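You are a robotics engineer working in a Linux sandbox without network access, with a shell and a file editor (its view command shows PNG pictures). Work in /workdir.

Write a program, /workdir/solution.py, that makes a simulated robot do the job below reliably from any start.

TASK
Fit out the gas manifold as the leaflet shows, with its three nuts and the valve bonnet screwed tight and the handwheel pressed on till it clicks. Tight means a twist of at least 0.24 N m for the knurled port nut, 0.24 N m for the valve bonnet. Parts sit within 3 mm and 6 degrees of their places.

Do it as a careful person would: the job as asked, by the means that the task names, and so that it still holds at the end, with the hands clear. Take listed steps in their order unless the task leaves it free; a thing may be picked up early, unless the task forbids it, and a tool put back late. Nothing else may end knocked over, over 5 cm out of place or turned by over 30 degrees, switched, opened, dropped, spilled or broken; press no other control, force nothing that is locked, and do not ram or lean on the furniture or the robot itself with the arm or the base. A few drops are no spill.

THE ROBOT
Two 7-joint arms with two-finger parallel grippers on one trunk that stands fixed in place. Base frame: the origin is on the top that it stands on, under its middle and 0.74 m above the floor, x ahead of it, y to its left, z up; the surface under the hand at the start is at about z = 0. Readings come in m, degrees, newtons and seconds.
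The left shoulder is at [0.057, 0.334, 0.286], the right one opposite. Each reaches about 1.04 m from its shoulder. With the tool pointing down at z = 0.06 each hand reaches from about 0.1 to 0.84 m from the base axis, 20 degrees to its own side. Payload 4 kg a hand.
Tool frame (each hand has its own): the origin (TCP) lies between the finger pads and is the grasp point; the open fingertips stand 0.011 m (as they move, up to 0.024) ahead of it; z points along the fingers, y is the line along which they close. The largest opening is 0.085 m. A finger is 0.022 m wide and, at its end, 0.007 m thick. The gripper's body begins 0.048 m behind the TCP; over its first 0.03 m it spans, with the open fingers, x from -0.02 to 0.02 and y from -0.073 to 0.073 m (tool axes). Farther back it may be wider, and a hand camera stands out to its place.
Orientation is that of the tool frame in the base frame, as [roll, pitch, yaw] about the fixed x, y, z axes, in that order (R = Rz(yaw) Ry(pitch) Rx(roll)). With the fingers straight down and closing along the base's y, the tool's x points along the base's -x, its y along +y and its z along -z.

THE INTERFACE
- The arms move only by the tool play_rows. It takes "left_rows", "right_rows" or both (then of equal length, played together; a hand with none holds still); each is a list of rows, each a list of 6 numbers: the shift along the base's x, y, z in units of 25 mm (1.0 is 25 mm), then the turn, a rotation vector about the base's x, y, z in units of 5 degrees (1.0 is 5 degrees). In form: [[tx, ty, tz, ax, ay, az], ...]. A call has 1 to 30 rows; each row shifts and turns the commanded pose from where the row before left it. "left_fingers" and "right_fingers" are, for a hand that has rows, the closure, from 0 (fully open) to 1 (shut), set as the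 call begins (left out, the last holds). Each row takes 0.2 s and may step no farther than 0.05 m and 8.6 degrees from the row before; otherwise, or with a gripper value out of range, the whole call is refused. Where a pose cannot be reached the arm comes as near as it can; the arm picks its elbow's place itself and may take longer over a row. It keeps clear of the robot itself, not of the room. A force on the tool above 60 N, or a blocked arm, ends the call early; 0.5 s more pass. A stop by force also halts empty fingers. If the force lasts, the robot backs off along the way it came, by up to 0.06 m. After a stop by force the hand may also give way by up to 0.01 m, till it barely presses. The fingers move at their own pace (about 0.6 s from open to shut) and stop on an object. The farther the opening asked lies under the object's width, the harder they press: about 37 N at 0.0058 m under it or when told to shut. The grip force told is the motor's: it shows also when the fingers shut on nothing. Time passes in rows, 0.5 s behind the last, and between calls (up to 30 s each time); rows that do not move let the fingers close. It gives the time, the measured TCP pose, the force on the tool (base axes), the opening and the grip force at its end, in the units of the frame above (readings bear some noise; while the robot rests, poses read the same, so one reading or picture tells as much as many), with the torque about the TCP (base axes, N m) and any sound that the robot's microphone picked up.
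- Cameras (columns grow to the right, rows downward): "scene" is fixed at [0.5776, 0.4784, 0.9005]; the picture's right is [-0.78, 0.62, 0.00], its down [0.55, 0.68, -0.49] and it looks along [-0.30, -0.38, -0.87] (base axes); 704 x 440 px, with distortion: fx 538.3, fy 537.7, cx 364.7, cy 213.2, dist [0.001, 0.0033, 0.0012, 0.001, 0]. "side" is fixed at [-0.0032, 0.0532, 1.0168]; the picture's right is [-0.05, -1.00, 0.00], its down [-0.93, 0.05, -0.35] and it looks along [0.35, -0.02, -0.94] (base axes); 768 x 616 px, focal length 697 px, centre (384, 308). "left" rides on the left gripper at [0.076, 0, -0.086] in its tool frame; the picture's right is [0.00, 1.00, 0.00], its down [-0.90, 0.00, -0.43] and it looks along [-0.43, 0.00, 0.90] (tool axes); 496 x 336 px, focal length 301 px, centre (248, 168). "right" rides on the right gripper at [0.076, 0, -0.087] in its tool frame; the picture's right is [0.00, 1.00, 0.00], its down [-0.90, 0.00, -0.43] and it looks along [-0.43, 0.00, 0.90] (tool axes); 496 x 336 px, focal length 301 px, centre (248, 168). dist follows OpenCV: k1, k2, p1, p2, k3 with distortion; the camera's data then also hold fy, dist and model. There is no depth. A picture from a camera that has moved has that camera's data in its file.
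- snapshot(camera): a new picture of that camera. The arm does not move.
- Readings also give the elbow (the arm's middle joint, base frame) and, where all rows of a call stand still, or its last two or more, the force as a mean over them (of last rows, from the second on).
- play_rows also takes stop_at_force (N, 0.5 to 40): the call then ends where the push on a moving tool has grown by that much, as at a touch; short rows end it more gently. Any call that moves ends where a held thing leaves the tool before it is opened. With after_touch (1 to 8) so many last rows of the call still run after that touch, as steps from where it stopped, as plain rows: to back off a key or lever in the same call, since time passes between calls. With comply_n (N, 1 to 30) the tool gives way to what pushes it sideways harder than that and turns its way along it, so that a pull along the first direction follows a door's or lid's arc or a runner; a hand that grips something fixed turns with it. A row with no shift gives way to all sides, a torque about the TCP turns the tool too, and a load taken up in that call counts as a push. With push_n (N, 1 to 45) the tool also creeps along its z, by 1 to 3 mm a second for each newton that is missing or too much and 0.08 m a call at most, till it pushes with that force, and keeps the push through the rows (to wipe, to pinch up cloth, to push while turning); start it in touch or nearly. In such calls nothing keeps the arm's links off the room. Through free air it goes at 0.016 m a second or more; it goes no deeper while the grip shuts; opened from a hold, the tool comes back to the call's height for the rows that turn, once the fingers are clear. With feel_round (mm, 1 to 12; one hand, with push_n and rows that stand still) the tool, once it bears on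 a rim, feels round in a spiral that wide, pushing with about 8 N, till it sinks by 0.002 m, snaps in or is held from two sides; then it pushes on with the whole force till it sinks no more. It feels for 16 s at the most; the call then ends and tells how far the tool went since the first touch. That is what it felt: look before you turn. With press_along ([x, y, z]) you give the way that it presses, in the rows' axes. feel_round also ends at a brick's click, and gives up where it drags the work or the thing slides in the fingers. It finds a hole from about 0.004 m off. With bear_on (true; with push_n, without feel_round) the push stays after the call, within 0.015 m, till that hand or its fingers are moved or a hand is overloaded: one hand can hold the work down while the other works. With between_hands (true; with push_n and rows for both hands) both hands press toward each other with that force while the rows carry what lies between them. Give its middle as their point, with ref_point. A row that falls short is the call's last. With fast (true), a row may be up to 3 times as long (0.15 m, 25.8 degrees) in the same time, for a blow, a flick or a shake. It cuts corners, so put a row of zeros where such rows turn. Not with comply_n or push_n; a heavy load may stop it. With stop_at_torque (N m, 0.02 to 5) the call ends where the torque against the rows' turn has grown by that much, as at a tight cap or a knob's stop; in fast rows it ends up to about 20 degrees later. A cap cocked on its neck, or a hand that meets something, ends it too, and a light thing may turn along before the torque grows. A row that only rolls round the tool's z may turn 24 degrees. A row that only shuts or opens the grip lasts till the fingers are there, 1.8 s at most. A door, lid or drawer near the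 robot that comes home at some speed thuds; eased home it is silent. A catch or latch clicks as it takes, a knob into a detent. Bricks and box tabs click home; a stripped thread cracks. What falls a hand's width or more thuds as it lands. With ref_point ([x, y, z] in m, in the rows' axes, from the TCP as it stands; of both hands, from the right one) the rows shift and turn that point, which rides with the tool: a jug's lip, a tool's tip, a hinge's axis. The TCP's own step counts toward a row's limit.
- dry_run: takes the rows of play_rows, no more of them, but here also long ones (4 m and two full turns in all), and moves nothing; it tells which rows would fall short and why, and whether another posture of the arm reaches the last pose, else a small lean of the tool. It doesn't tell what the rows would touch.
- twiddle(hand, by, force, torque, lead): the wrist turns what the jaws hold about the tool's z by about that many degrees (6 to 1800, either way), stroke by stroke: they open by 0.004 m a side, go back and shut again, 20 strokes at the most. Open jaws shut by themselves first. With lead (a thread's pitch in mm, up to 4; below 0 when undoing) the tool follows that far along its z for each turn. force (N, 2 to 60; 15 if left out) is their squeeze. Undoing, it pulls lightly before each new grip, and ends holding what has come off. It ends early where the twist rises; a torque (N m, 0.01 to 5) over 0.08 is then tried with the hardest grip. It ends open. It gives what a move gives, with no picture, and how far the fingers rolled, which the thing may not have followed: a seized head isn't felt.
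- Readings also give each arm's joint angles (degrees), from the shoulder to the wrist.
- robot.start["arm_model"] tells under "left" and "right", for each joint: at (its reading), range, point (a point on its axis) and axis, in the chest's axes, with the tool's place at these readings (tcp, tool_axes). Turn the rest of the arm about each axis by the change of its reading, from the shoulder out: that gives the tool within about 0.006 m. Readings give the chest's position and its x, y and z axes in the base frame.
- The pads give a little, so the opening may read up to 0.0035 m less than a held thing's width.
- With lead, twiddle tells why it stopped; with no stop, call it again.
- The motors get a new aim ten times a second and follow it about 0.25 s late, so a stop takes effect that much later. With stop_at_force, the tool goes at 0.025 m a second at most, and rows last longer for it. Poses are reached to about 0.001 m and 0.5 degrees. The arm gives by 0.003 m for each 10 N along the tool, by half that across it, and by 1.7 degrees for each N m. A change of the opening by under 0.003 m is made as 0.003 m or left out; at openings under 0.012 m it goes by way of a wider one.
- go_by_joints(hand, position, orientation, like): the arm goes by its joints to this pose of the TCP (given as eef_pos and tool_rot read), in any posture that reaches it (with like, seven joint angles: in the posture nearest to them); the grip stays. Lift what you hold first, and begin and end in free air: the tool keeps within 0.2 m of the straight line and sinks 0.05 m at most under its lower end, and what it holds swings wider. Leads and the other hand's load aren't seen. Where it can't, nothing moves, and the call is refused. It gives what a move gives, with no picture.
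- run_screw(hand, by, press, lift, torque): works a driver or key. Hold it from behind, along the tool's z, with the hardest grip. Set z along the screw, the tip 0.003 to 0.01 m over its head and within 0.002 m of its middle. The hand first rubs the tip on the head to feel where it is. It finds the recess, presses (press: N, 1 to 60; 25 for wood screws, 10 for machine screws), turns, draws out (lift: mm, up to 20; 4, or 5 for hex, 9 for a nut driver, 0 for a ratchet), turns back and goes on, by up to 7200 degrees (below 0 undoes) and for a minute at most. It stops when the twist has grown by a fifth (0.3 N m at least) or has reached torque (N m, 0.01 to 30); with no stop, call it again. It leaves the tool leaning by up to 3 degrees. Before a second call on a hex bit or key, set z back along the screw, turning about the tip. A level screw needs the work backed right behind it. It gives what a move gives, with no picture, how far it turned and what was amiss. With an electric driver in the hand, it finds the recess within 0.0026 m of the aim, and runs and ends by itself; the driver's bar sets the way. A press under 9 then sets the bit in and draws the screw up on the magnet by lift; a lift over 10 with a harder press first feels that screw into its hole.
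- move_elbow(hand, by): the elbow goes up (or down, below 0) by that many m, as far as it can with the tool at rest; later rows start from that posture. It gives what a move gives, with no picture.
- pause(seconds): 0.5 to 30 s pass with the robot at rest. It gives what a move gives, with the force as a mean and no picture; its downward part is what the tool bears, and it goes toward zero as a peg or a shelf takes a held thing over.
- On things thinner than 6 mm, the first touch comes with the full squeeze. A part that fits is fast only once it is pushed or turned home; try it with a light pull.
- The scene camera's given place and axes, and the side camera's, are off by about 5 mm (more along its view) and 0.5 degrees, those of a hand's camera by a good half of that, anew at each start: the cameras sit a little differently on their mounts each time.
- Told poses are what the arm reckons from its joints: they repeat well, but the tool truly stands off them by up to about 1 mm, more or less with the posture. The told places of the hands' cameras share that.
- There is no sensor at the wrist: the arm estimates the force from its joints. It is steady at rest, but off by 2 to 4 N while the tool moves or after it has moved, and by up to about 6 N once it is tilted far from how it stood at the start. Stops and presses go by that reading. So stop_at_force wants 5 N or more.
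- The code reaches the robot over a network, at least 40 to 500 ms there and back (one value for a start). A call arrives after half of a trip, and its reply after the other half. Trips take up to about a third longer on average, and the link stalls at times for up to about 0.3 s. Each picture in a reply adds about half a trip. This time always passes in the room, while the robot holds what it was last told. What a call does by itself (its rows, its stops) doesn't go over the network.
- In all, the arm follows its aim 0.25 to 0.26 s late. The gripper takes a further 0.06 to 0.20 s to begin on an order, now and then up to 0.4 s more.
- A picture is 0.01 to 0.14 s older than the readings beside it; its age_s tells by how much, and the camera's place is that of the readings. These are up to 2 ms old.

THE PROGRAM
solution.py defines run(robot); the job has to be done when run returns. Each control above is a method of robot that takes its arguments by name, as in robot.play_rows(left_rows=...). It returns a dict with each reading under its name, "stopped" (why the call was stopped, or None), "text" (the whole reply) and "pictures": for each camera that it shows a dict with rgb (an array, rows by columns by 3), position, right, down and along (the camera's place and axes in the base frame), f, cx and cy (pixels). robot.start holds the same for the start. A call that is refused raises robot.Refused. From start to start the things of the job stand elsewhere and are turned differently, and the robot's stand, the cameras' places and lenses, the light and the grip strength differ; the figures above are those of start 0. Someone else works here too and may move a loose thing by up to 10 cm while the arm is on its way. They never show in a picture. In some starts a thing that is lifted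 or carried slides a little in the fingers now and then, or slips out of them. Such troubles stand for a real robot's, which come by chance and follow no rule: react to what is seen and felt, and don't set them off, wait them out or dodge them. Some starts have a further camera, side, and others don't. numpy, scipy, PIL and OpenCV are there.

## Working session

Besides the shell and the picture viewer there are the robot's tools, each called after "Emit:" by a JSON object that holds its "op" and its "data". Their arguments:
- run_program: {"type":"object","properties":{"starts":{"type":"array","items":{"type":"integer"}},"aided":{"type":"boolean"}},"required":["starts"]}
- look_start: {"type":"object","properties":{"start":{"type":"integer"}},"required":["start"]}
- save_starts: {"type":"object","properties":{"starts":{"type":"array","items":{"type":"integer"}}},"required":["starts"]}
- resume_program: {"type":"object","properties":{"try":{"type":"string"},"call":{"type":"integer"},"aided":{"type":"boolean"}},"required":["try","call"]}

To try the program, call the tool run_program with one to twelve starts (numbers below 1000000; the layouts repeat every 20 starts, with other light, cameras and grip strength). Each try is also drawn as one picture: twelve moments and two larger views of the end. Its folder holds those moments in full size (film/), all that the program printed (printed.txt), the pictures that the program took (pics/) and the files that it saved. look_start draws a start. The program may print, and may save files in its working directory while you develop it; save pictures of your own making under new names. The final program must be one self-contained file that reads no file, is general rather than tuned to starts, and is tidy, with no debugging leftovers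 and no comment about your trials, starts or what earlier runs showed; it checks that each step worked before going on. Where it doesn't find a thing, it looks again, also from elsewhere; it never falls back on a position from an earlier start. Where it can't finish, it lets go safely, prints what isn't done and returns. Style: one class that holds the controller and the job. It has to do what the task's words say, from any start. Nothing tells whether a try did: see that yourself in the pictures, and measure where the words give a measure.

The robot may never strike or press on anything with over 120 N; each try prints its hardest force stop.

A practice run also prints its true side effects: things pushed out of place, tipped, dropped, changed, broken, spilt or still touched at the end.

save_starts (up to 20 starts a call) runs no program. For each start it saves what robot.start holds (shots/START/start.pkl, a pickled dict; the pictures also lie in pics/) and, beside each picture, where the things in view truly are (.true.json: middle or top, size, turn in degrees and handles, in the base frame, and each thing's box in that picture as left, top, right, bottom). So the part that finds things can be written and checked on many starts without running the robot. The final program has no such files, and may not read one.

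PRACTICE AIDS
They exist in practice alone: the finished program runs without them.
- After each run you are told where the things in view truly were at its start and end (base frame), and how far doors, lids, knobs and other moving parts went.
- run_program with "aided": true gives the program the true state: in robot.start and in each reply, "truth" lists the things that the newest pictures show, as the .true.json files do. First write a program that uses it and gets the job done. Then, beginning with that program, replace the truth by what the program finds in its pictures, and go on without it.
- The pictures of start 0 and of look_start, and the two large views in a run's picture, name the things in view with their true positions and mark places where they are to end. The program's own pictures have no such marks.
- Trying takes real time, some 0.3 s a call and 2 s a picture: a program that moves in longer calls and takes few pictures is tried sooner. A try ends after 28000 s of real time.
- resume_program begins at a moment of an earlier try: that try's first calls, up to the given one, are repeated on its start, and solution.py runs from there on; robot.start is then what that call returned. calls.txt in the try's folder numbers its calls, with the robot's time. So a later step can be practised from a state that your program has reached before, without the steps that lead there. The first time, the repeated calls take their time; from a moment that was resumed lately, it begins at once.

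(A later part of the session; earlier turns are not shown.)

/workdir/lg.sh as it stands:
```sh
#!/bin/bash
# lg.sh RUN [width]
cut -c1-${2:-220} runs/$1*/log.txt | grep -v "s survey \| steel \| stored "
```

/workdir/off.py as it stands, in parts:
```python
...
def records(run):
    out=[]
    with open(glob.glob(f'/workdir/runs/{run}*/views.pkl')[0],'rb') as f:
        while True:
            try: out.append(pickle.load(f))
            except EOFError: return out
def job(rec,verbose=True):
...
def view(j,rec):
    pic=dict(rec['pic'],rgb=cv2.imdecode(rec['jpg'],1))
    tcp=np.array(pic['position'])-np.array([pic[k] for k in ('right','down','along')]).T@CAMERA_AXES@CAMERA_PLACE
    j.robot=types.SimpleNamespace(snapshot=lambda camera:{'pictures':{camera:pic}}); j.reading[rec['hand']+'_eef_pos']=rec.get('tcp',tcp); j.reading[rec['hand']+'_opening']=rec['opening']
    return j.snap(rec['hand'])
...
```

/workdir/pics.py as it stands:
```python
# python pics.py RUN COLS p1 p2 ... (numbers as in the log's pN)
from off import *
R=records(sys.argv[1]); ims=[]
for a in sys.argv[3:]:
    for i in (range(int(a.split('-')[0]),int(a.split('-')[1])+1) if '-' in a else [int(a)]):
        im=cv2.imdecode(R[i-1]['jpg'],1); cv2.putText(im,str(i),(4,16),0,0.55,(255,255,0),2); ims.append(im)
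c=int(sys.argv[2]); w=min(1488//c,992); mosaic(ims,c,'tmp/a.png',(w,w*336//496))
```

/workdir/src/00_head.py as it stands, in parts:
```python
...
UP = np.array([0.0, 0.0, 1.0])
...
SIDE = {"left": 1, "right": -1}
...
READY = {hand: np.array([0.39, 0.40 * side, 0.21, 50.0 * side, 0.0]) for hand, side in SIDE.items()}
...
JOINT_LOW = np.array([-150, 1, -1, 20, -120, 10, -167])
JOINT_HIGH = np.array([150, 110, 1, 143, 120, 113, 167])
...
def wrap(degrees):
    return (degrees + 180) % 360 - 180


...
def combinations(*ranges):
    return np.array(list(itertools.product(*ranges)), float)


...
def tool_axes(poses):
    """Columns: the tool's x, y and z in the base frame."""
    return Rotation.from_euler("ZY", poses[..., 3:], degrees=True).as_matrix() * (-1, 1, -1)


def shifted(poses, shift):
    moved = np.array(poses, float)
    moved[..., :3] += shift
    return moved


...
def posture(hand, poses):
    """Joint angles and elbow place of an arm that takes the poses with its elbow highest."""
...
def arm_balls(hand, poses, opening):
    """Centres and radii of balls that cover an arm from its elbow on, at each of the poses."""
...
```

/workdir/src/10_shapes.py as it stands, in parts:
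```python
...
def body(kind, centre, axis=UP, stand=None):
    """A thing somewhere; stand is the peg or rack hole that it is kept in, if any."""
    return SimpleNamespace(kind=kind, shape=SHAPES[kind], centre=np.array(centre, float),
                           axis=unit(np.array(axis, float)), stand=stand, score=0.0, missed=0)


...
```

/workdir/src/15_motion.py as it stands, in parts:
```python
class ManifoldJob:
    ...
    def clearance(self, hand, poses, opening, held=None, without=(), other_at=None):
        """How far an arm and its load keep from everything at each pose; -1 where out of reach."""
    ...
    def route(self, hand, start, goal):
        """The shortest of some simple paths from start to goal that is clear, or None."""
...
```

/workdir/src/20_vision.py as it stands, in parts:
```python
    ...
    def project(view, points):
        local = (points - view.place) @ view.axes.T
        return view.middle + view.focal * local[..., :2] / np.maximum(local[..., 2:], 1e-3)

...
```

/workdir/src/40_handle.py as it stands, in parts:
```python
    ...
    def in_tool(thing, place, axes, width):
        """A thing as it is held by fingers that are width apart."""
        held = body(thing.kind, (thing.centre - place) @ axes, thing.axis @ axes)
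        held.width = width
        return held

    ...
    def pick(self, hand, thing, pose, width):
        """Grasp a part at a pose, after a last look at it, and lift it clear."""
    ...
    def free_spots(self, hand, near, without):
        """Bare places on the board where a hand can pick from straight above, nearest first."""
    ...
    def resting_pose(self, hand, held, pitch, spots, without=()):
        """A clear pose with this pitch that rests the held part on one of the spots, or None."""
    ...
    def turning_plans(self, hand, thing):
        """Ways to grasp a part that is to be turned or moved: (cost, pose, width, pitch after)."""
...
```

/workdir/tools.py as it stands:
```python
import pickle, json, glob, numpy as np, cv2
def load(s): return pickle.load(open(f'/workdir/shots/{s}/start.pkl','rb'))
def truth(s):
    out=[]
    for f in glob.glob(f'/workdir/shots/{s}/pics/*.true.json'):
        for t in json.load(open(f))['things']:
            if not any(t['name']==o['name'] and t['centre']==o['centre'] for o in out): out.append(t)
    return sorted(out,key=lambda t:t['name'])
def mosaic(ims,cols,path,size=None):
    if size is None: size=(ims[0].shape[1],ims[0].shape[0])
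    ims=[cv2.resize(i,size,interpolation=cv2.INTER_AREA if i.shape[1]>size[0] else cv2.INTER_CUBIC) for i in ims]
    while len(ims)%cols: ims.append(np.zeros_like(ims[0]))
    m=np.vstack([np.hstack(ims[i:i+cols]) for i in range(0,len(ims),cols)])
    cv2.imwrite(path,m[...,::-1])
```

```bash
cd /workdir; ./lg.sh 018_start17 250 | grep  "set upright\|TROUBLE\|inspected\|held" | awk '$3+0>335' | cut -c1-200 | head -20; echo; ./lg.sh 018_start18 250 | grep "set upright\|TROUBLE\|stroke\|tighten\|verify\|grasp\|short" | sed 's/\[[-0-9., ]\{38,\}\]//' | cut -c1-170
```

```text
193 p62 342s  lifted [-0.0007 0. 0.0216] | TRUE held [-0.002 -0.0004 0.0224] tilt 90 age 0
193 p62 342s TROUBLE there is no place to put the poppet down
213 p71 380s inspected poppet [ 0.5076 -0.1909 0.0074] 88.4923 [ 0.8611 -0.5078 0.0263] 0.7136 | TRUE [0.508, -0.191, 0.007] tilt 90 err [-0.4 0.1 0.4]
213 p71 380s TROUBLE no grasp was found for the poppet
222 p74 397s inspected poppet [ 0.5076 -0.1914 0.008 ] 84.7739 [ 0.8404 -0.5343 0.0911] 0.6059 | TRUE [0.508, -0.191, 0.007] tilt 90 err [-0.4 -0.4 1. ]
222 p74 397s TROUBLE no grasp was found for the poppet
229 p77 411s inspected poppet [ 0.5079 -0.1911 0.0076] 85.1010 [ 0.8404 -0.5352 0.0854] 0.6287 | TRUE [0.508, -0.191, 0.007] tilt 90 err [-0.1 -0.1 0.6]
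229 p77 411s TROUBLE no grasp was found for the poppet

80 p33 170s grasp right [ 0.4767 -0.3692 0.0426 340. 0. ] 0.0 0.0001
99 p37 203s verify poppet VENT [-0. -0.0002 0.0004] 0.7868 0.8207 | TRUE [0.415, -0.09, 0.096] tilt 0 err [-0.5 -0.4 -0.1]
106 p40 215s grasp right [ 0.3797 -0.2481 0.0383 190. 0. ] 0.0 0.0001
118 p42 240s  play short right [ 0.4145 -0.0902 0.1191 -150.3 1.0357] [ 0.4144 -0.0908 0.1218] True [] 
130 p42 266s  stroke [ 0.4146 -0.0906 0.1145] [0.5, -6.0, 0.0] -0.01 16.8  | TRUE [0.414, -0.09, 0.114] tilt 0 yaw -96.0 age 0
135 p42 279s  stroke [ 0.4132 -0.0908 0.1124] [-1.7, -8.3, -2.5] -0.06 21.3  | TRUE [0.413, -0.09, 0.112] tilt 0 yaw -13.0 age 0
143 p42 296s  stroke [ 0.4136 -0.0901 0.1107] [-5.2, -6.7, -0.6] 0.11 21.1  | TRUE [0.413, -0.09, 0.111] tilt 0 yaw 66.0 age 0
149 p42 312s  stroke [ 0.4141 -0.0892 0.1112] [-0.6, 1.0, -0.9] -0.02 20.5  | TRUE [0.413, -0.09, 0.11] tilt 0 yaw 167.0 age 0
166 p42 334s  tighten [0.05, -0.07, -0.03]  | TRUE [0.413, -0.09, 0.11] tilt 0 yaw 163.0 age 0
173 p44 343s verify bonnet VENT [-0.0009 -0.0002 0.0007] 0.4766 0.6500 | TRUE [0.413, -0.09, 0.11] tilt 0 err [ 0.6 -0.4 0.7]
180 p47 357s set upright right [ 0.5472 -0.2884 0.0338 174.4319 0. ] 0.0412 20 0.9000
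201 p52 401s grasp right [ 0.4941 -0.29 0.0368 40. 0. ] 0.0 9.5115e-06
216 p54 436s  play short right [ 0.4129 -0.0907 0.1415 75.2007 0.3452] [ 0.4136 -0.0906 0.1467] True [] 
217 p54 437s  play short right [ 0.4129 -0.0907 0.1327 75.2007 0.3452] [ 0.4138 -0.0902 0.1434] False [] 
219 p54 456s  play short right [ 0.4141 -0.0905 0.1674 75.2007 0.3452] [ 0.4204 -0.0948 0.1637] False [] 
219 p54 456s TROUBLE the right arm stopped short: None
231 p58 480s grasp right [ 0.2941 -0.1301 0.0367 120. 0. ] 0.0 0.0001
243 p60 504s  play short right  [ 0.4141 -0.0908 0.141 ] False [] [33.7, 27.1, 0.1, 104.7, -0.5, 47.9, -93.0]
251 p62 522s verify handwheel VENT [-0.0007 -0.0002 0.0001] 1.7465 0.6917 | TRUE [0.414, -0.09, 0.128] tilt 0 err [-0.2 -0.5 0.1]
260 p65 544s grasp left [ 0.2921 0.1863 0.0374 350. 0. ] 0.0 0.0001
285 p67 603s  stroke [ 0.4138 -0.0103 0.1155] [0.0, -1.0, 1.1] 0.05 17.3  | TRUE [0.414, -0.01, 0.105] tilt 0 yaw -121.0 age 0
290 p67 618s  stroke [ 0.4139 -0.0103 0.1128] [-2.6, 0.5, 1.1] 0.14 17.4  | TRUE [0.414, -0.01, 0.104] tilt 0 yaw -41.0 age 0
295 p67 631s  stroke [ 0.4139 -0.0101 0.1122] [-0.8, -1.1, 1.4] 0.17 17.6  | TRUE [0.414, -0.01, 0.103] tilt 0 yaw 38.0 age 0
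300 p67 644s  stroke [ 0.4151 -0.0105 0.1118] [1.7, -2.0, 0.4] 0.09 19.6  | TRUE [0.414, -0.01, 0.102] tilt 0 yaw 161.0 age 0
315 p67 664s  tighten [0.12, 0.08, 0.19]  | TRUE [0.414, -0.01, 0.102] tilt 0 yaw 157.0 age 0
322 p69 674s verify nut BLANK [-0.0009 -0.0005 0.0008] 0.7090 0.7739 | TRUE [0.414, -0.01, 0.102] tilt 0 err [-0.2 -0.7 0.8]
329 p72 686s grasp left [ 0.2157 0.1061 0.0375 90. 0. ] 0.0 5.6738e-05
340 p74 708s  play short left [ 0.4143 0.0703 0.1194 119.6997 1.1583] [0.4142 0.0701 0.1223] True [] 
352 p74 735s  stroke [0.4145 0.0697 0.1163] [-0.5, -0.4, 2.2] 0.08 17.9  | TRUE [0.414, 0.07, 0.105] tilt 0 yaw 177.0 age 0
357 p74 749s  stroke [0.4142 0.0696 0.1143] [-0.8, 0.6, 0.3] 0.02 16.8  | TRUE [0.414, 0.07, 0.104] tilt 0 yaw -102.0 age 0
363 p74 764s  stroke [0.4138 0.0697 0.113 ] [-0.6, -0.6, -0.1] 0.08 17.3  | TRUE [0.414, 0.07, 0.103] tilt 0 yaw -19.0 age 0
369 p74 779s  stroke [0.4145 0.0699 0.1147] [3.8, -0.5, 3.4] 0.04 21.0  | TRUE [0.414, 0.07, 0.102] tilt 0 yaw 106.0 age 0
384 p74 798s  tighten [-0.07, 0.09, 0.19]  | TRUE [0.414, 0.07, 0.102] tilt 0 yaw 97.0 age 0
391 p76 808s verify nut PROBE [-0.0003 -0.0003 0.0007] 0.7832 0.7707 | TRUE [0.414, 0.07, 0.102] tilt 0 err [ 0.4 -0.5 0.7]
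400 p79 827s grasp right [ 0.1913 -0.0031 0.0328 -177.5216 5. ] 0.0 14.1367
423 p81 884s  stroke [0.4154 0.1496 0.1171] [0.9, -0.7, -1.2] -0.07 20.7  | TRUE [0.415, 0.15, 0.105] tilt 0 yaw 110.0 age 0
431 p81 902s  stroke [0.4155 0.149 0.1158] [1.7, -3.0, -2.0] 0.03 17.2  | TRUE [0.415, 0.15, 0.104] tilt 0 yaw -169.0 age 0
436 p81 916s  stroke [0.4155 0.1504 0.1143] [0.2, -2.2, -0.1] -0.01 17.8  | TRUE [0.415, 0.15, 0.103] tilt 0 yaw -89.0 age 0
441 p81 932s  stroke [0.4156 0.1505 0.1144] [-1.4, -0.6, -1.0] 0.07 20.0  | TRUE [0.415, 0.15, 0.102] tilt 0 yaw 31.0 age 0
458 p81 953s  tighten [-0.08, -0.04, 0.0]  | TRUE [0.415, 0.15, 0.102] tilt 0 yaw 30.0 age 0
464 p83 962s verify nut GAS [0.0002 0.0001 0.0003] 1.5145 0.7606 | TRUE [0.415, 0.15, 0.102] tilt 0 err [ 0. -0.2 0.3]
```

```bash
cd /workdir; awk '$1+0>=201 && $1+0<=250 || /^ +\[2[0-4][0-9]/' runs/018_start18/log.txt | grep -v "steel\|resolve\|elbow" | cut -c1-230; grep " down " runs/018_start18/log.txt | cut -c1-150; grep "tighten" runs/018_start18/log.txt | cut -c1-150;  grep " down \|twid" runs/016*/log.txt | tail -12 | cut -c1-190
```

```text
201 p52 401s inspected handwheel [ 0.4941 -0.29 0.0192] 6.5345e-05 [ 0. -0. 1.] 0.7031 | TRUE [0.494, -0.29, 0.019] tilt 0 err [ 0.1 -0. 0.2]
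201 p52 401s grasp right [ 0.4941 -0.29 0.0368 40. 0. ] 0.0 9.5115e-06
205 p53 415s  last look [ 0.0002 -0.0002 -0. ] 0.7747 [ 0.0002 -0.0001 -0.0011]
208 p53 421s  gripped 0.042 [-0.0004 0.0002 -0.0003]
209 p53 423s  lifted [-0.0001 0. 0.0172] | TRUE held [-0.0011 0.0006 0.0169] tilt 1 age 0
211 p54 427s  held [-0.0005 -0.0001 0.0161] [ 0.006 -0.0008 -1. ] was [-0.0001 0. 0.0172] [0.58, 0.58, 0.59, 0.56, 0.56, 0.43, 0.57, 0.2] | TRUE held [-0.0004 0.0004 0.0161] tilt 1 age 0
211 p54 427s  guide bonnet [-0.0008 0.0001 0. ] 0.6832
215 p54 433s  above [-0.0006 -0.0002 0.0006] | TRUE [0.413, -0.09, 0.143] tilt 1 yaw 121.0 age 0
   [216 play_rows] stopped in row 7 (right hand): the force on the tool changed by as much as was asked; the commanded pose now l []
216 p54 436s  play short right [ 0.4129 -0.0907 0.1415 75.2007 0.3452] [ 0.4136 -0.0906 0.1467] True [] [42.0, 26.8, 11.1, 104.2, -6.3, 49.7, -132.8]
216 p54 436s  down 0.0026 [-1.6, -4.5, -0.7] | TRUE [0.414, -0.09, 0.13] tilt 1 yaw 121.0 age 0
217 p54 437s  play short right [ 0.4129 -0.0907 0.1327 75.2007 0.3452] [ 0.4138 -0.0902 0.1434] False [] [41.9, 27.1, 11.1, 104.6, -6.6, 48.8, -132.5]
218 p54 454s  feel None
219 p54 456s  play short right [ 0.4141 -0.0905 0.1674 75.2007 0.3452] [ 0.4204 -0.0948 0.1637] False [] [42.4, 25.6, 12.7, 102.5, -6.2, 52.6, -132.6]
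219 p54 456s TROUBLE the right arm stopped short: None
221 p55 460s  held [-0.0004 -0. 0.0142] [ 0.0194 -0.0008 -0.9998] was [-0.0005 -0.0001 0.0161] [0.63, 0.63, 0.58, 0.59, 0.52, 0.34, 0.5, 0.19] | TRUE held [0.0003 0.0002 0.0144] tilt 0 age 0
231 p58 480s inspected handwheel [ 0.2941 -0.1301 0.0192] 0.0001 [-0. 0. 1.] 0.7315 | TRUE [0.294, -0.13, 0.019] tilt 0 err [ 0.1 -0.1 0.2]
231 p58 480s grasp right [ 0.2941 -0.1301 0.0367 120. 0. ] 0.0 0.0001
234 p59 486s  last look [ 0.0004 -0.0003 -0. ] 0.7087 [-0.001 -0.0002 -0.0006]
237 p59 492s  gripped 0.042 [0.0006 0.0003 0.0008]
238 p59 494s  lifted [-0.0001 0. 0.0183] | TRUE held [-0.0002 -0.0006 0.0186] tilt 1 age 0
240 p60 497s  held [-0.0004 0.0001 0.018 ] [-0.0006 -0. -1. ] was [-0.0001 0. 0.0183] [0.66, 0.66, 0.65, 0.63, 0.53, 0.45, 0.51, 0.21] | TRUE held [-0.001 0.0004 0.0182] tilt 1 age 0
240 p60 497s  guide bonnet [-0.0008 -0.0001 0. ] 0.6570
241 p60 500s  above [-0.0004 -0. -0.0004] | TRUE [0.413, -0.09, 0.142] tilt 1 yaw 126.0 age 0
242 p60 502s  down 0.0020 [-0.3, -3.7, 6.9] | TRUE [0.414, -0.09, 0.13] tilt 1 yaw 126.0 age 0
243 p60 504s  play short right [ 0.4141 -0.0907 0.1303 120.3993 -0.0323] [ 0.4141 -0.0908 0.141 ] False [] [33.7, 27.1, 0.1, 104.7, -0.5, 47.9, -93.0]
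   [244 play_rows] stopped in row 3 (right hand): it sank and bears again, or is held from two sides; the commanded pose is now t ['heard: snap']
244 p60 512s  feel stopped in row 3 (right hand): it sank and bears again, or is held from two side
92 p35 193s  down -0.0004 [2.9, -2.7, 2.4] | TRUE [0.415, -0.09, 0.096] tilt 1 yaw -175.0 age 0
118 p42 240s  down 0.0003 [0.0, -2.7, -0.7] | TRUE [0.415, -0.09, 0.115] tilt 0 yaw -176.0 age 0
216 p54 436s  down 0.0026 [-1.6, -4.5, -0.7] | TRUE [0.414, -0.09, 0.13] tilt 1 yaw 121.0 age 0
242 p60 502s  down 0.0020 [-0.3, -3.7, 6.9] | TRUE [0.414, -0.09, 0.13] tilt 1 yaw 126.0 age 0
271 p67 572s  down 0.0006 [-2.1, 1.8, 6.0] | TRUE [0.414, -0.01, 0.106] tilt 0 yaw 157.0 age 0
340 p74 708s  down 0.0011 [0.7, 0.1, 2.8] | TRUE [0.414, 0.07, 0.106] tilt 0 yaw 97.0 age 0
412 p81 856s  down 0.0006 [-0.3, -3.6, 2.0] | TRUE [0.415, 0.15, 0.106] tilt 0 yaw 30.0 age 0
166 p42 334s  tighten [0.05, -0.07, -0.03] [0.18, 0.28, 0.21, 0.43, 0.34, 0.14, 0.24, 0.37] | TRUE [0.413, -0.09, 0.11] tilt 0 yaw 163.0 age 0
315 p67 664s  tighten [0.12, 0.08, 0.19] [0.47, 0.47, 0.42, 0.28, 0.47, 0.43, 0.53, 0.65] | TRUE [0.414, -0.01, 0.102] tilt 0 yaw 157.0 age 0
384 p74 798s  tighten [-0.07, 0.09, 0.19] [0.38, 0.44, 0.65, 0.39, 0.35, 0.51, 0.43, 0.36] | TRUE [0.414, 0.07, 0.102] tilt 0 yaw 97.0 age 0
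458 p81 953s  tighten [-0.08, -0.04, 0.0] [0.34, 0.37, 0.31, 0.37, 0.45, 0.23, 0.17, 0.34] | TRUE [0.415, 0.15, 0.102] tilt 0 yaw 30.0 age 0
563 p118 1083s  down 0.0001 [-1.6, -1.4, -0.1] | TRUE [0.415, -0.01, 0.107] tilt 0 yaw -105.0 age 0
569 p118 1141s  twiddle None 720.0 [ 0.4144 -0.0103 0.111 ] -135.6 | TRUE [0.415, -0.01, 0.103] tilt 0 yaw -110.0 age 0
   [570 twiddle] the twist at the wrist rose to the torque asked for []
570 p118 1182s  twiddle the twist at the wrist rose to the torque asked for 371.0 [ 0.4146 -0.0101 0.1096] -105.6 | TRUE [0.415, -0.01, 0.102] tilt 0 yaw -133.0 age 0
651 p125 1287s  down 0.0027 [-2.0, -0.4, 1.4] | TRUE [0.415, -0.09, 0.096] tilt 0 yaw -127.0 age 0
676 p132 1326s  down 0.0004 [-1.0, -0.2, 2.0] | TRUE [0.415, -0.09, 0.115] tilt 0 yaw -114.0 age 0
682 p132 1384s  twiddle None 720.0 [ 0.4145 -0.0903 0.1133] -153.5 | TRUE [0.415, -0.09, 0.112] tilt 0 yaw -114.0 age 0
   [683 twiddle] the twist at the wrist rose to the torque asked for []
683 p132 1425s  twiddle the twist at the wrist rose to the torque asked for 352.0 [ 0.4148 -0.0902 0.1122] -118.6 | TRUE [0.415, -0.09, 0.11] tilt 0 yaw -130.0 age 0
   [745 twiddle] the twist at the wrist rose to the torque asked for []
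745 p132 1508s  twiddle the twist at the wrist rose to the torque asked for 1.0 [ 0.4151 -0.0894 0.1153] -139.0 | TRUE [0.415, -0.09, 0.11] tilt 0 yaw -142.0 age 0
827 p139 1608s  down 0.0118 [-0.6, -0.7, 0.4] | TRUE [0.415, -0.09, 0.142] tilt 21 yaw 47.0 age 0
```

```bash
cd /workdir; grep -h -A7 "above" runs/018_start7/log.txt | grep -A7 "^227" | cut -c1-200;  grep -h -A9 "^827 .* down" runs/016*/log.txt | cut -c1-220; sed -n 225,232p runs/018_start7/calls.txt | cut -c1-200; python pics.py 018_start17 3 34-36 62-64
```

```text
227 p59 466s  above [0.0001 0.0003 0. ] | TRUE [0.414, -0.24, 0.144] tilt 1 yaw -166.0 age 0
   [228 play_rows] stopped in row 4 (right hand): the force on the tool changed by as much as was asked; the commanded pose now l []
228 p59 468s  play short right [ 0.4142 -0.2392 0.1443 105. 0.6689] [ 0.4142 -0.2392 0.1562] True [] [21.0, 19.1, 8.1, 114.7, -2.9, 46.3, -86.3]
228 p59 468s  down 0.0098 [1.2, 0.0, 0.8] | TRUE [0.414, -0.24, 0.138] tilt 1 yaw -166.0 age 0
   [229 play_rows] None ['heard: snap']
236 p61 480s verify handwheel VENT [-0.0003 -0.0002 -0.0005] 1.5444 0.6376 | TRUE [0.414, -0.24, 0.128] tilt 0 err [ 0.3 -0. -0.5]
236 p61 480s STEP ('nut', 'BLANK')
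239 p62 486s  steel [([0.227, -0.222], 1.34), ([0.266, -0.081], 1.44)]
827 p139 1608s  down 0.0118 [-0.6, -0.7, 0.4] | TRUE [0.415, -0.09, 0.142] tilt 21 yaw 47.0 age 0
828 p139 1610s  play short right [ 0.4106 -0.0859 0.145 135.1 22.1344] [ 0.4134 -0.088 0.1544] None [] [58.2, 27.7, 11.2, 106.5, 22.8, 49.7, -108.8]
   [829 play_rows] stopped in row 3 (right hand): it sank and bears again, or is held from two sides; the commanded pose is now the measured one ['heard: snap']
829 p139 1618s  feel stopped in row 3 (right hand): it sank and bears again, or is held from two sides; the commanded pose is now the measured one time: 1617.6
left_eef_pos: [0.3898, 0.4005, 0.2097]
left_tool_rot: [179.9, -0.3, -130.0]
left_wrist_force: [0.3, 1.1, 2.1]
left_mean force: [0.32, 1.21, 2.18]
left_torque: [-0.16, -0.05, 0.22]
left_opening: 0.085
225 461.9 s snapshot
226 464.6 s play_rows
227 465.8 s play_rows
228 467.5 s play_rows
229 469.4 s play_rows
230 471.7 s play_rows
231 473.4 s play_rows
232 475.0 s play_rows
```

```bash
cd /workdir; cat > t8.py <<'EOF'
from off import *
for run in ('016','018_start7','018_start18'):
    R=records(run); last=None
    for i,r in enumerate(R):
        T={t['name']:t for t in r['truth']}
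        h,b=T.get('valve handwheel'),T.get('valve bonnet')
        if h and b and h['centre'][2]>0.1:
            s=(h['centre'],h['yaw'],b['centre'],b['yaw'],wrap(h['yaw']-b['yaw']))
            if s!=last: print(run,i+1,r['n'],s)
            last=s
R=records('018_start18'); ims=[]
for i in (39,40,43,44,54,60):
    r=R[i-1]; j=job(r,False); v=view(j,r); b=[t for t in r['truth'] if 'bonnet' in t['name']][0]
    u,w=j.project(v,np.array(b['centre'])+[0,0,0.012]); im=cv2.getRectSubPix(np.clip(v.raw,0,255).astype(np.uint8),(100,100),(float(u),float(w))); ims.append(cv2.resize(im,None,fx=4,fy=4,interpolation=cv2.INTER_CUBIC))
mosaic(ims,3,'tmp/a.png',(400,400))
print([t for t in R[43]['truth'] if 'bonnet' in t['name'] or 'wheel' in t['name']])
EOF
python t8.py
```

```text
016 139 823 ([0.395, -0.069, 0.153], 47.0, [0.415, -0.09, 0.11], -146.0, -167.0)
016 140 834 ([0.415, -0.09, 0.128], 50.0, [0.415, -0.09, 0.11], -146.0, -164.0)
018_start7 59 225 ([0.403, -0.2, 0.157], -166.0, [0.414, -0.24, 0.11], 2.0, -168.0)
018_start7 60 234 ([0.414, -0.24, 0.128], -166.0, [0.414, -0.24, 0.11], 2.0, -168.0)
018_start7 67 307 ([0.413, -0.24, 0.128], -166.0, [0.413, -0.24, 0.11], 2.0, -168.0)
018_start18 54 211 ([0.425, -0.051, 0.157], 121.0, [0.413, -0.09, 0.11], 163.0, -42.0)
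018_start18 60 240 ([0.394, -0.055, 0.157], 126.0, [0.414, -0.09, 0.11], 163.0, -37.0)
018_start18 61 249 ([0.414, -0.09, 0.128], 131.0, [0.414, -0.09, 0.11], 163.0, -32.0)
[{'name': 'valve bonnet', 'centre': [0.413, -0.09, 0.11], 'size': [0.036, 0.036, 0.042], 'yaw': 163.0, 'tilt': 0, 'foot_top_z': [0.089, 0.131]}, {'name': 'valve handwheel', 'centre': [0.547, -0.288, 0.011], 'size': [0.042, 0.042, 0.018], 'yaw': 119.0, 'tilt': 19, 'foot_top_z': [-0.006, 0.029]}]
```

View /workdir/tmp/a.png

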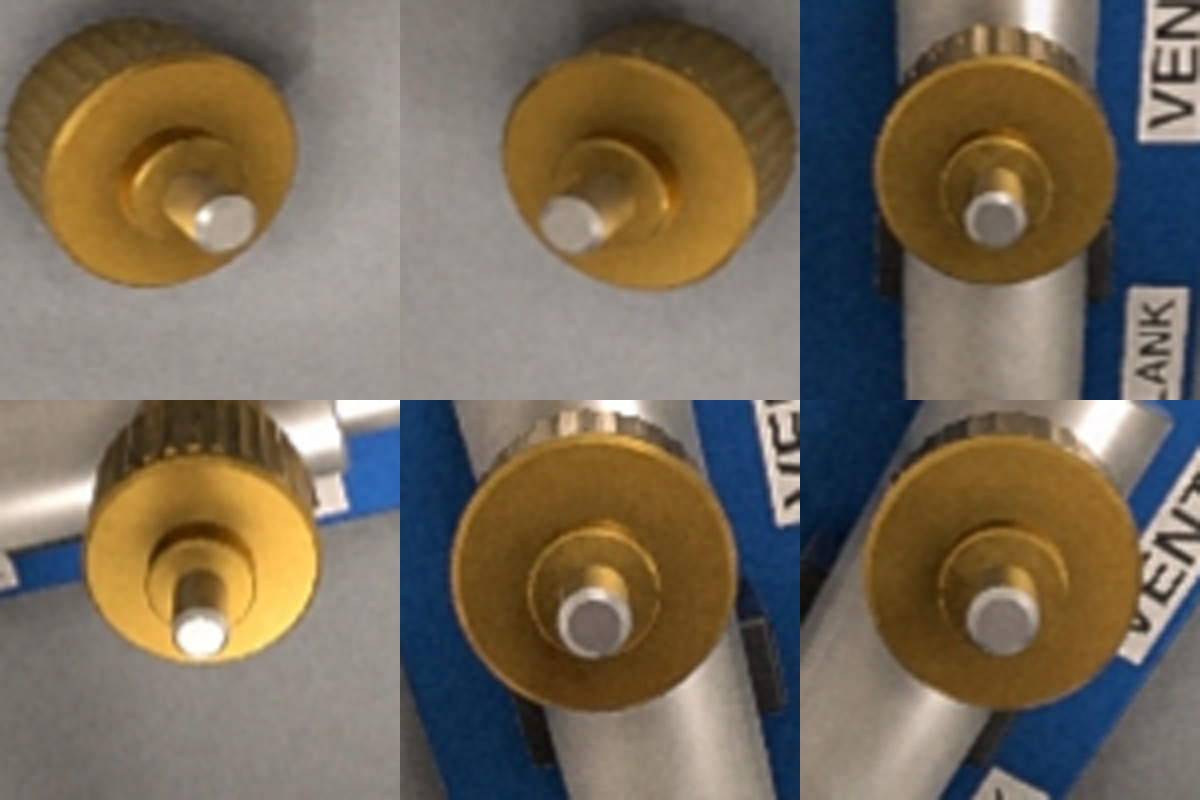

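```bash
cd /workdir; cat > solution.py <<'EOF'
import numpy as np
def run(robot):
    def show(tag,r):
        w=[(t['centre'],t['tilt']) for t in (r.get('truth') or []) if 'wheel' in t['name']]
        print(tag,r['right_eef_pos'],r['right_wrist_force'],r['stopped'] and r['stopped'][:30],[l for l in r['text'].split('\n') if 'heard' in l],w)
    Z=[0.0]*6
    show('start',robot.start)
    show('open',robot.play_rows(right_rows=[Z,Z],right_fingers=0.36))
    show('up',robot.play_rows(right_rows=[[0,0,0.4,0,0,0]]*3))
    show('shut',robot.play_rows(right_rows=[Z,Z],right_fingers=1.0))
    show('touch',robot.play_rows(right_rows=[[0,0,-0.1,0,0,0]]*12,stop_at_force=6))
    for i in range(16):
        r=robot.play_rows(right_rows=[[0,0,-0.04,0,0,0]]); show(i,r)
        if 'heard' in r['text'] or r['stopped']: break
    show('up',robot.play_rows(right_rows=[[0,0,0.4,0,0,0]]*4))
EOF
```

```text
(no output)
```

Emit:
{"op": "resume_program", "data": {"try": "018_start18", "call": 216, "aided": true}}

```text
start 18: the program ran to its end; ended at 456 s after 18 calls; force stops 0; side effects: none; picture: runs/019_start18/film.png
truly, at the start (base frame, m): seal ring middle [0.36, 0.37, 0.021], turned -90.0 degrees; brass ferrule middle [0.19, 0.388, 0.007], turned 2.0 degrees; copper inlet pipe middle [0.46, 0.268, 0.049], turned -90.0 degrees; seal ring middle [0.36, 0.315, 0.021], turned -90.0 degrees; brass ferrule middle [0.276, 0.058, 0.017], turned 54.0 degrees; ceramic probe tube middle [0.46, 0.372, 0.049], turned -90.0 degrees; seal ring middle [0.36, 0.26, 0.021], turned -90.0 degrees; brass ferrule middle [0.297, 0.371, 0.017], turned 63.0 degrees; blanking rod middle [0.46, 0.32, 0.049], turned -90.0 degrees; valve poppet middle [0.477, -0.369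, 0.014], turned 149.0 degrees; knurled port nut middle [0.216, 0.106, 0.022], turned 67.0 degrees; knurled port nut middle [0.292, 0.186, 0.022], turned 116.0 degrees; knurled port nut middle [0.19, -0.003, 0.017], turned 64.0 degrees; valve bonnet middle [0.38, -0.248, 0.031], turned 164.0 degrees; valve handwheel middle [0.547, -0.288, 0.011], turned 119.0 degrees; gas manifold middle [0.415, 0.03, 0.054], turned -90.0 degrees
truly, at the end (base frame, m): seal ring middle [0.36, 0.37, 0.021], turned -91.0 degrees; brass ferrule middle [0.19, 0.388, 0.007], turned 2.0 degrees; copper inlet pipe middle [0.46, 0.268, 0.049], turned -90.0 degrees; seal ring middle [0.36, 0.315, 0.021], turned -90.0 degrees; brass ferrule middle [0.276, 0.058, 0.017], turned 54.0 degrees; ceramic probe tube middle [0.46, 0.372, 0.049], turned -90.0 degrees; seal ring middle [0.36, 0.26, 0.021], turned -90.0 degrees; brass ferrule middle [0.297, 0.371, 0.017], turned 63.0 degrees; blanking rod middle [0.46, 0.32, 0.049], turned -90.0 degrees; valve poppet middle [0.413, -0.09, 0.095], turned -176.0 degrees; knurled port nut middle [0.216, 0.106, 0.022], turned 67.0 degrees; knurled port nut middle [0.292, 0.186, 0.022], turned 117.0 degrees; knurled port nut middle [0.19, -0.003, 0.017], turned 64.0 degrees; valve bonnet middle [0.414, -0.09, 0.11], turned 163.0 degrees; valve handwheel middle [0.414, -0.09, 0.128], turned 121.0 degrees; gas manifold middle [0.414, 0.03, 0.054], turned -90.0 degrees
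start [0.4138, -0.0909, 0.1468] [-1.6, -4.5, -0.7] stopped in row 7 (right hand): [] [([0.414, -0.09, 0.13], 1)]
open [0.4138, -0.0909, 0.1467] [-1.2, -4.5, -2.2] None [] [([0.414, -0.09, 0.13], 0)]
up [0.4132, -0.0909, 0.1766] [-0.8, -3.6, -0.9] None [] [([0.414, -0.09, 0.13], 0)]
shut [0.4133, -0.0908, 0.1762] [-0.8, -3.6, -0.9] None [] [([0.414, -0.09, 0.13], 0)]
touch [0.414, -0.0904, 0.1624] [-1.1, -2.6, 1.2] stopped in row 8 (right hand): [] [([0.414, -0.09, 0.13], 0)]
0 [0.414, -0.0904, 0.1624] [-1.5, -2.8, 2.7] None [] [([0.414, -0.09, 0.13], 0)]
1 [0.414, -0.0904, 0.1623] [-2.1, -3.1, 4.8] None [] [([0.414, -0.09, 0.13], 0)]
2 [0.414, -0.0904, 0.1623] [-2.6, -3.5, 7.0] None [] [([0.414, -0.09, 0.13], 0)]
3 [0.414, -0.0904, 0.1623] [-3.0, -3.8, 9.0] None [] [([0.414, -0.09, 0.129], 0)]
4 [0.414, -0.0904, 0.1622] [-3.5, -4.1, 11.0] None [] [([0.414, -0.09, 0.129], 0)]
5 [0.4139, -0.0905, 0.1622] [-2.6, -4.1, 12.7] None [] [([0.414, -0.09, 0.129], 0)]
6 [0.414, -0.0904, 0.1622] [-4.7, -4.9, 15.2] None [] [([0.414, -0.09, 0.129], 0)]
7 [0.4139, -0.0905, 0.1621] [-3.6, -5.0, 16.7] None [] [([0.414, -0.09, 0.129], 0)]
8 [0.414, -0.0904, 0.1621] [-5.6, -5.5, 19.2] None [] [([0.414, -0.09, 0.129], 0)]
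9 [0.4139, -0.0905, 0.1621] [-4.7, -5.5, 20.9] None [] [([0.414, -0.09, 0.129], 0)]
10 [0.414, -0.0904, 0.162] [-5.0, -5.8, 22.9] None [] [([0.414, -0.09, 0.129], 0)]
11 [0.414, -0.0904, 0.162] [-5.5, -6.1, 24.7] None [] [([0.414, -0.09, 0.129], 0)]
12 [0.4139, -0.0906, 0.1612] [-5.8, -7.8, 25.2] None ['heard: snap'] [([0.414, -0.09, 0.128], 0)]
up [0.4133, -0.0911, 0.1895] [-0.3, -3.2, -1.0] None [] [([0.414, -0.09, 0.128], 0)]
```

```bash
cd /workdir; cat > t9.py <<'EOF'
from off import *
R=records('018_start17'); r=R[35]; j=job(r,False)
thing=body('poppet',[0.4444,-0.2498,0.0176],[0.9311,0.3616,0.0485]); j.loose=[t for t in j.loose if t.kind!='poppet']+[thing]
print([(t.kind,t.centre) for t in j.loose if t.stand is None], j.kit_origin)
for hand in SIDE:
    plans=sorted(j.turning_plans(hand,thing),key=lambda p:p[0]); up=[p for p in plans if p[0]<9]
    print(hand,len(plans),len(up))
    spots=j.free_spots(hand,thing.centre,[thing]); print(len(spots))
    for c,pose,w,pitch in up[:12]:
        held=j.in_tool(thing,pose[:3],tool_axes(pose),w)
        print(round(c,2),pose,pitch,held.centre,j.resting_pose(hand,held,pitch,spots[::3],[thing]),j.resting_pose(hand,held,pitch,spots,[thing]))
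# reach map by pitch
for pitch in (-50,-40,-30,-20,30,40,50,60):
    hand='right'; P=combinations(np.arange(0.2,0.55,0.05),np.arange(-0.4,0.0,0.05),[0.03],range(0,360,20),[pitch]); jo=posture(hand,P)[0]; ok=((jo>=JOINT_LOW)&(jo<=JOINT_HIGH)).all(1)
    print(pitch,ok.mean().round(2), min((arm_balls(hand,P[ok][:1],0.014)[0][0,:,2]-arm_balls(hand,P[ok][:1],0.014)[1])).round(4))
R=records('018_start7'); r=R[70]; j=job(r,False); j.aim={h:READY[h].copy() for h in SIDE}; j.reading['left_opening']=0.05
goal=np.array([0.2252,-0.2114,0.0373+0.045,320,0]); print(j.clearance('left',np.array([goal,shifted(goal,0.03*UP),shifted(goal,0.06*UP),shifted(goal,0.1*UP)]),0.05), posture('left',goal))
for h in range(0,360,30):
    goal[3]=h; print(h,j.clearance('left',goal[None],0.05),j.route('left',READY['left'],goal) is not None)
EOF
python t9.py
```

```text
[('ferrule', array([0.1553, 0.4077, 0.0165])), ('ferrule', array([0.16  , 0.3189, 0.0165])), ('ferrule', array([0.2028, 0.2   , 0.0165])), ('nut', array([ 0.1359, -0.0865,  0.0217])), ('nut', array([0.1948, 0.0937, 0.0217])), ('handwheel', array([ 0.3084, -0.2108,  0.0188])), ('bonnet', array([ 0.3882, -0.3285,  0.03  ])), ('nut', array([ 0.1363, -0.2829,  0.0217])), ('ferrule', array([ 0.3967, -0.3567,  0.0165])), ('poppet', array([ 0.4444, -0.2498,  0.0176]))] [ 0.3648  0.0298 -0.0001]
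left 194 0
13
right 447 0
13
-50 0.7 -0.0039
-40 0.7 0.0043
-30 0.69 0.0033
-20 0.69 0.0032
30 0.4 0.0033
40 0.31 0.0043
50 0.27 0.0059
60 0.27 0.004
[0.01   0.0066 0.0037 0.0017] (array([ 73.0312,  47.1274,   0.    ,  77.8113,   0.    ,  55.0613, 146.9688]), array([0.15  , 0.035 , 0.5723]))
0 [0.01] False
30 [0.01] False
60 [0.01] False
90 [0.01] False
120 [0.01] False
150 [0.01] False
180 [0.01] False
210 [0.01] False
240 [0.01] False
270 [0.01] False
300 [0.01] False
330 [0.01] False
```

```bash
cd /workdir; cat > t8.py <<'EOF'
from off import *
ims=[]
def crop(run,ps,name,pick=lambda t:True,size=70):
    R=records(run)
    for i in ps:
        r=R[i-1]; j=job(r,False); v=view(j,r); b=[t for t in r['truth'] if name in t['name'] and pick(t)][0]
        u,w=j.project(v,np.array(b['centre'])); im=cv2.getRectSubPix(np.clip(v.raw,0,255).astype(np.uint8),(size,size),(float(u),float(w))); ims.append(cv2.resize(im,(300,300),interpolation=cv2.INTER_CUBIC))
crop('018_start17',(30,31,35,36,37),'poppet',size=90)
R=records('017_start1/../017_start1')
ps=[i+1 for i,r in enumerate(R) if i>29 and any('ferrule' in t['name'] and t['tilt']>60 and np.linalg.norm(np.array(t['centre'])-r['pic']['position'])<0.21 for t in r['truth'])]
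print(ps); crop('017_start1/../017_start1',ps[:5],'ferrule',lambda t:t['tilt']>60)
mosaic(ims,5,'tmp/a.png',(300,300))
EOF
sed -i "s#glob.glob(f'/workdir/runs/{run}\*/views.pkl')\[0\]#sorted(glob.glob(f'/workdir/runs/{run}*/views.pkl'),key=len)[0]#" off.py; sed -i "s#017_start1/../017_start1#017_start1#g" t8.py; sed -i 's#runs/$1\*/log.txt#$(ls -d runs/$1*/ | head -1)log.txt#' lg.sh; python t8.py
```

```text
[34, 35, 36, 39, 41]
```

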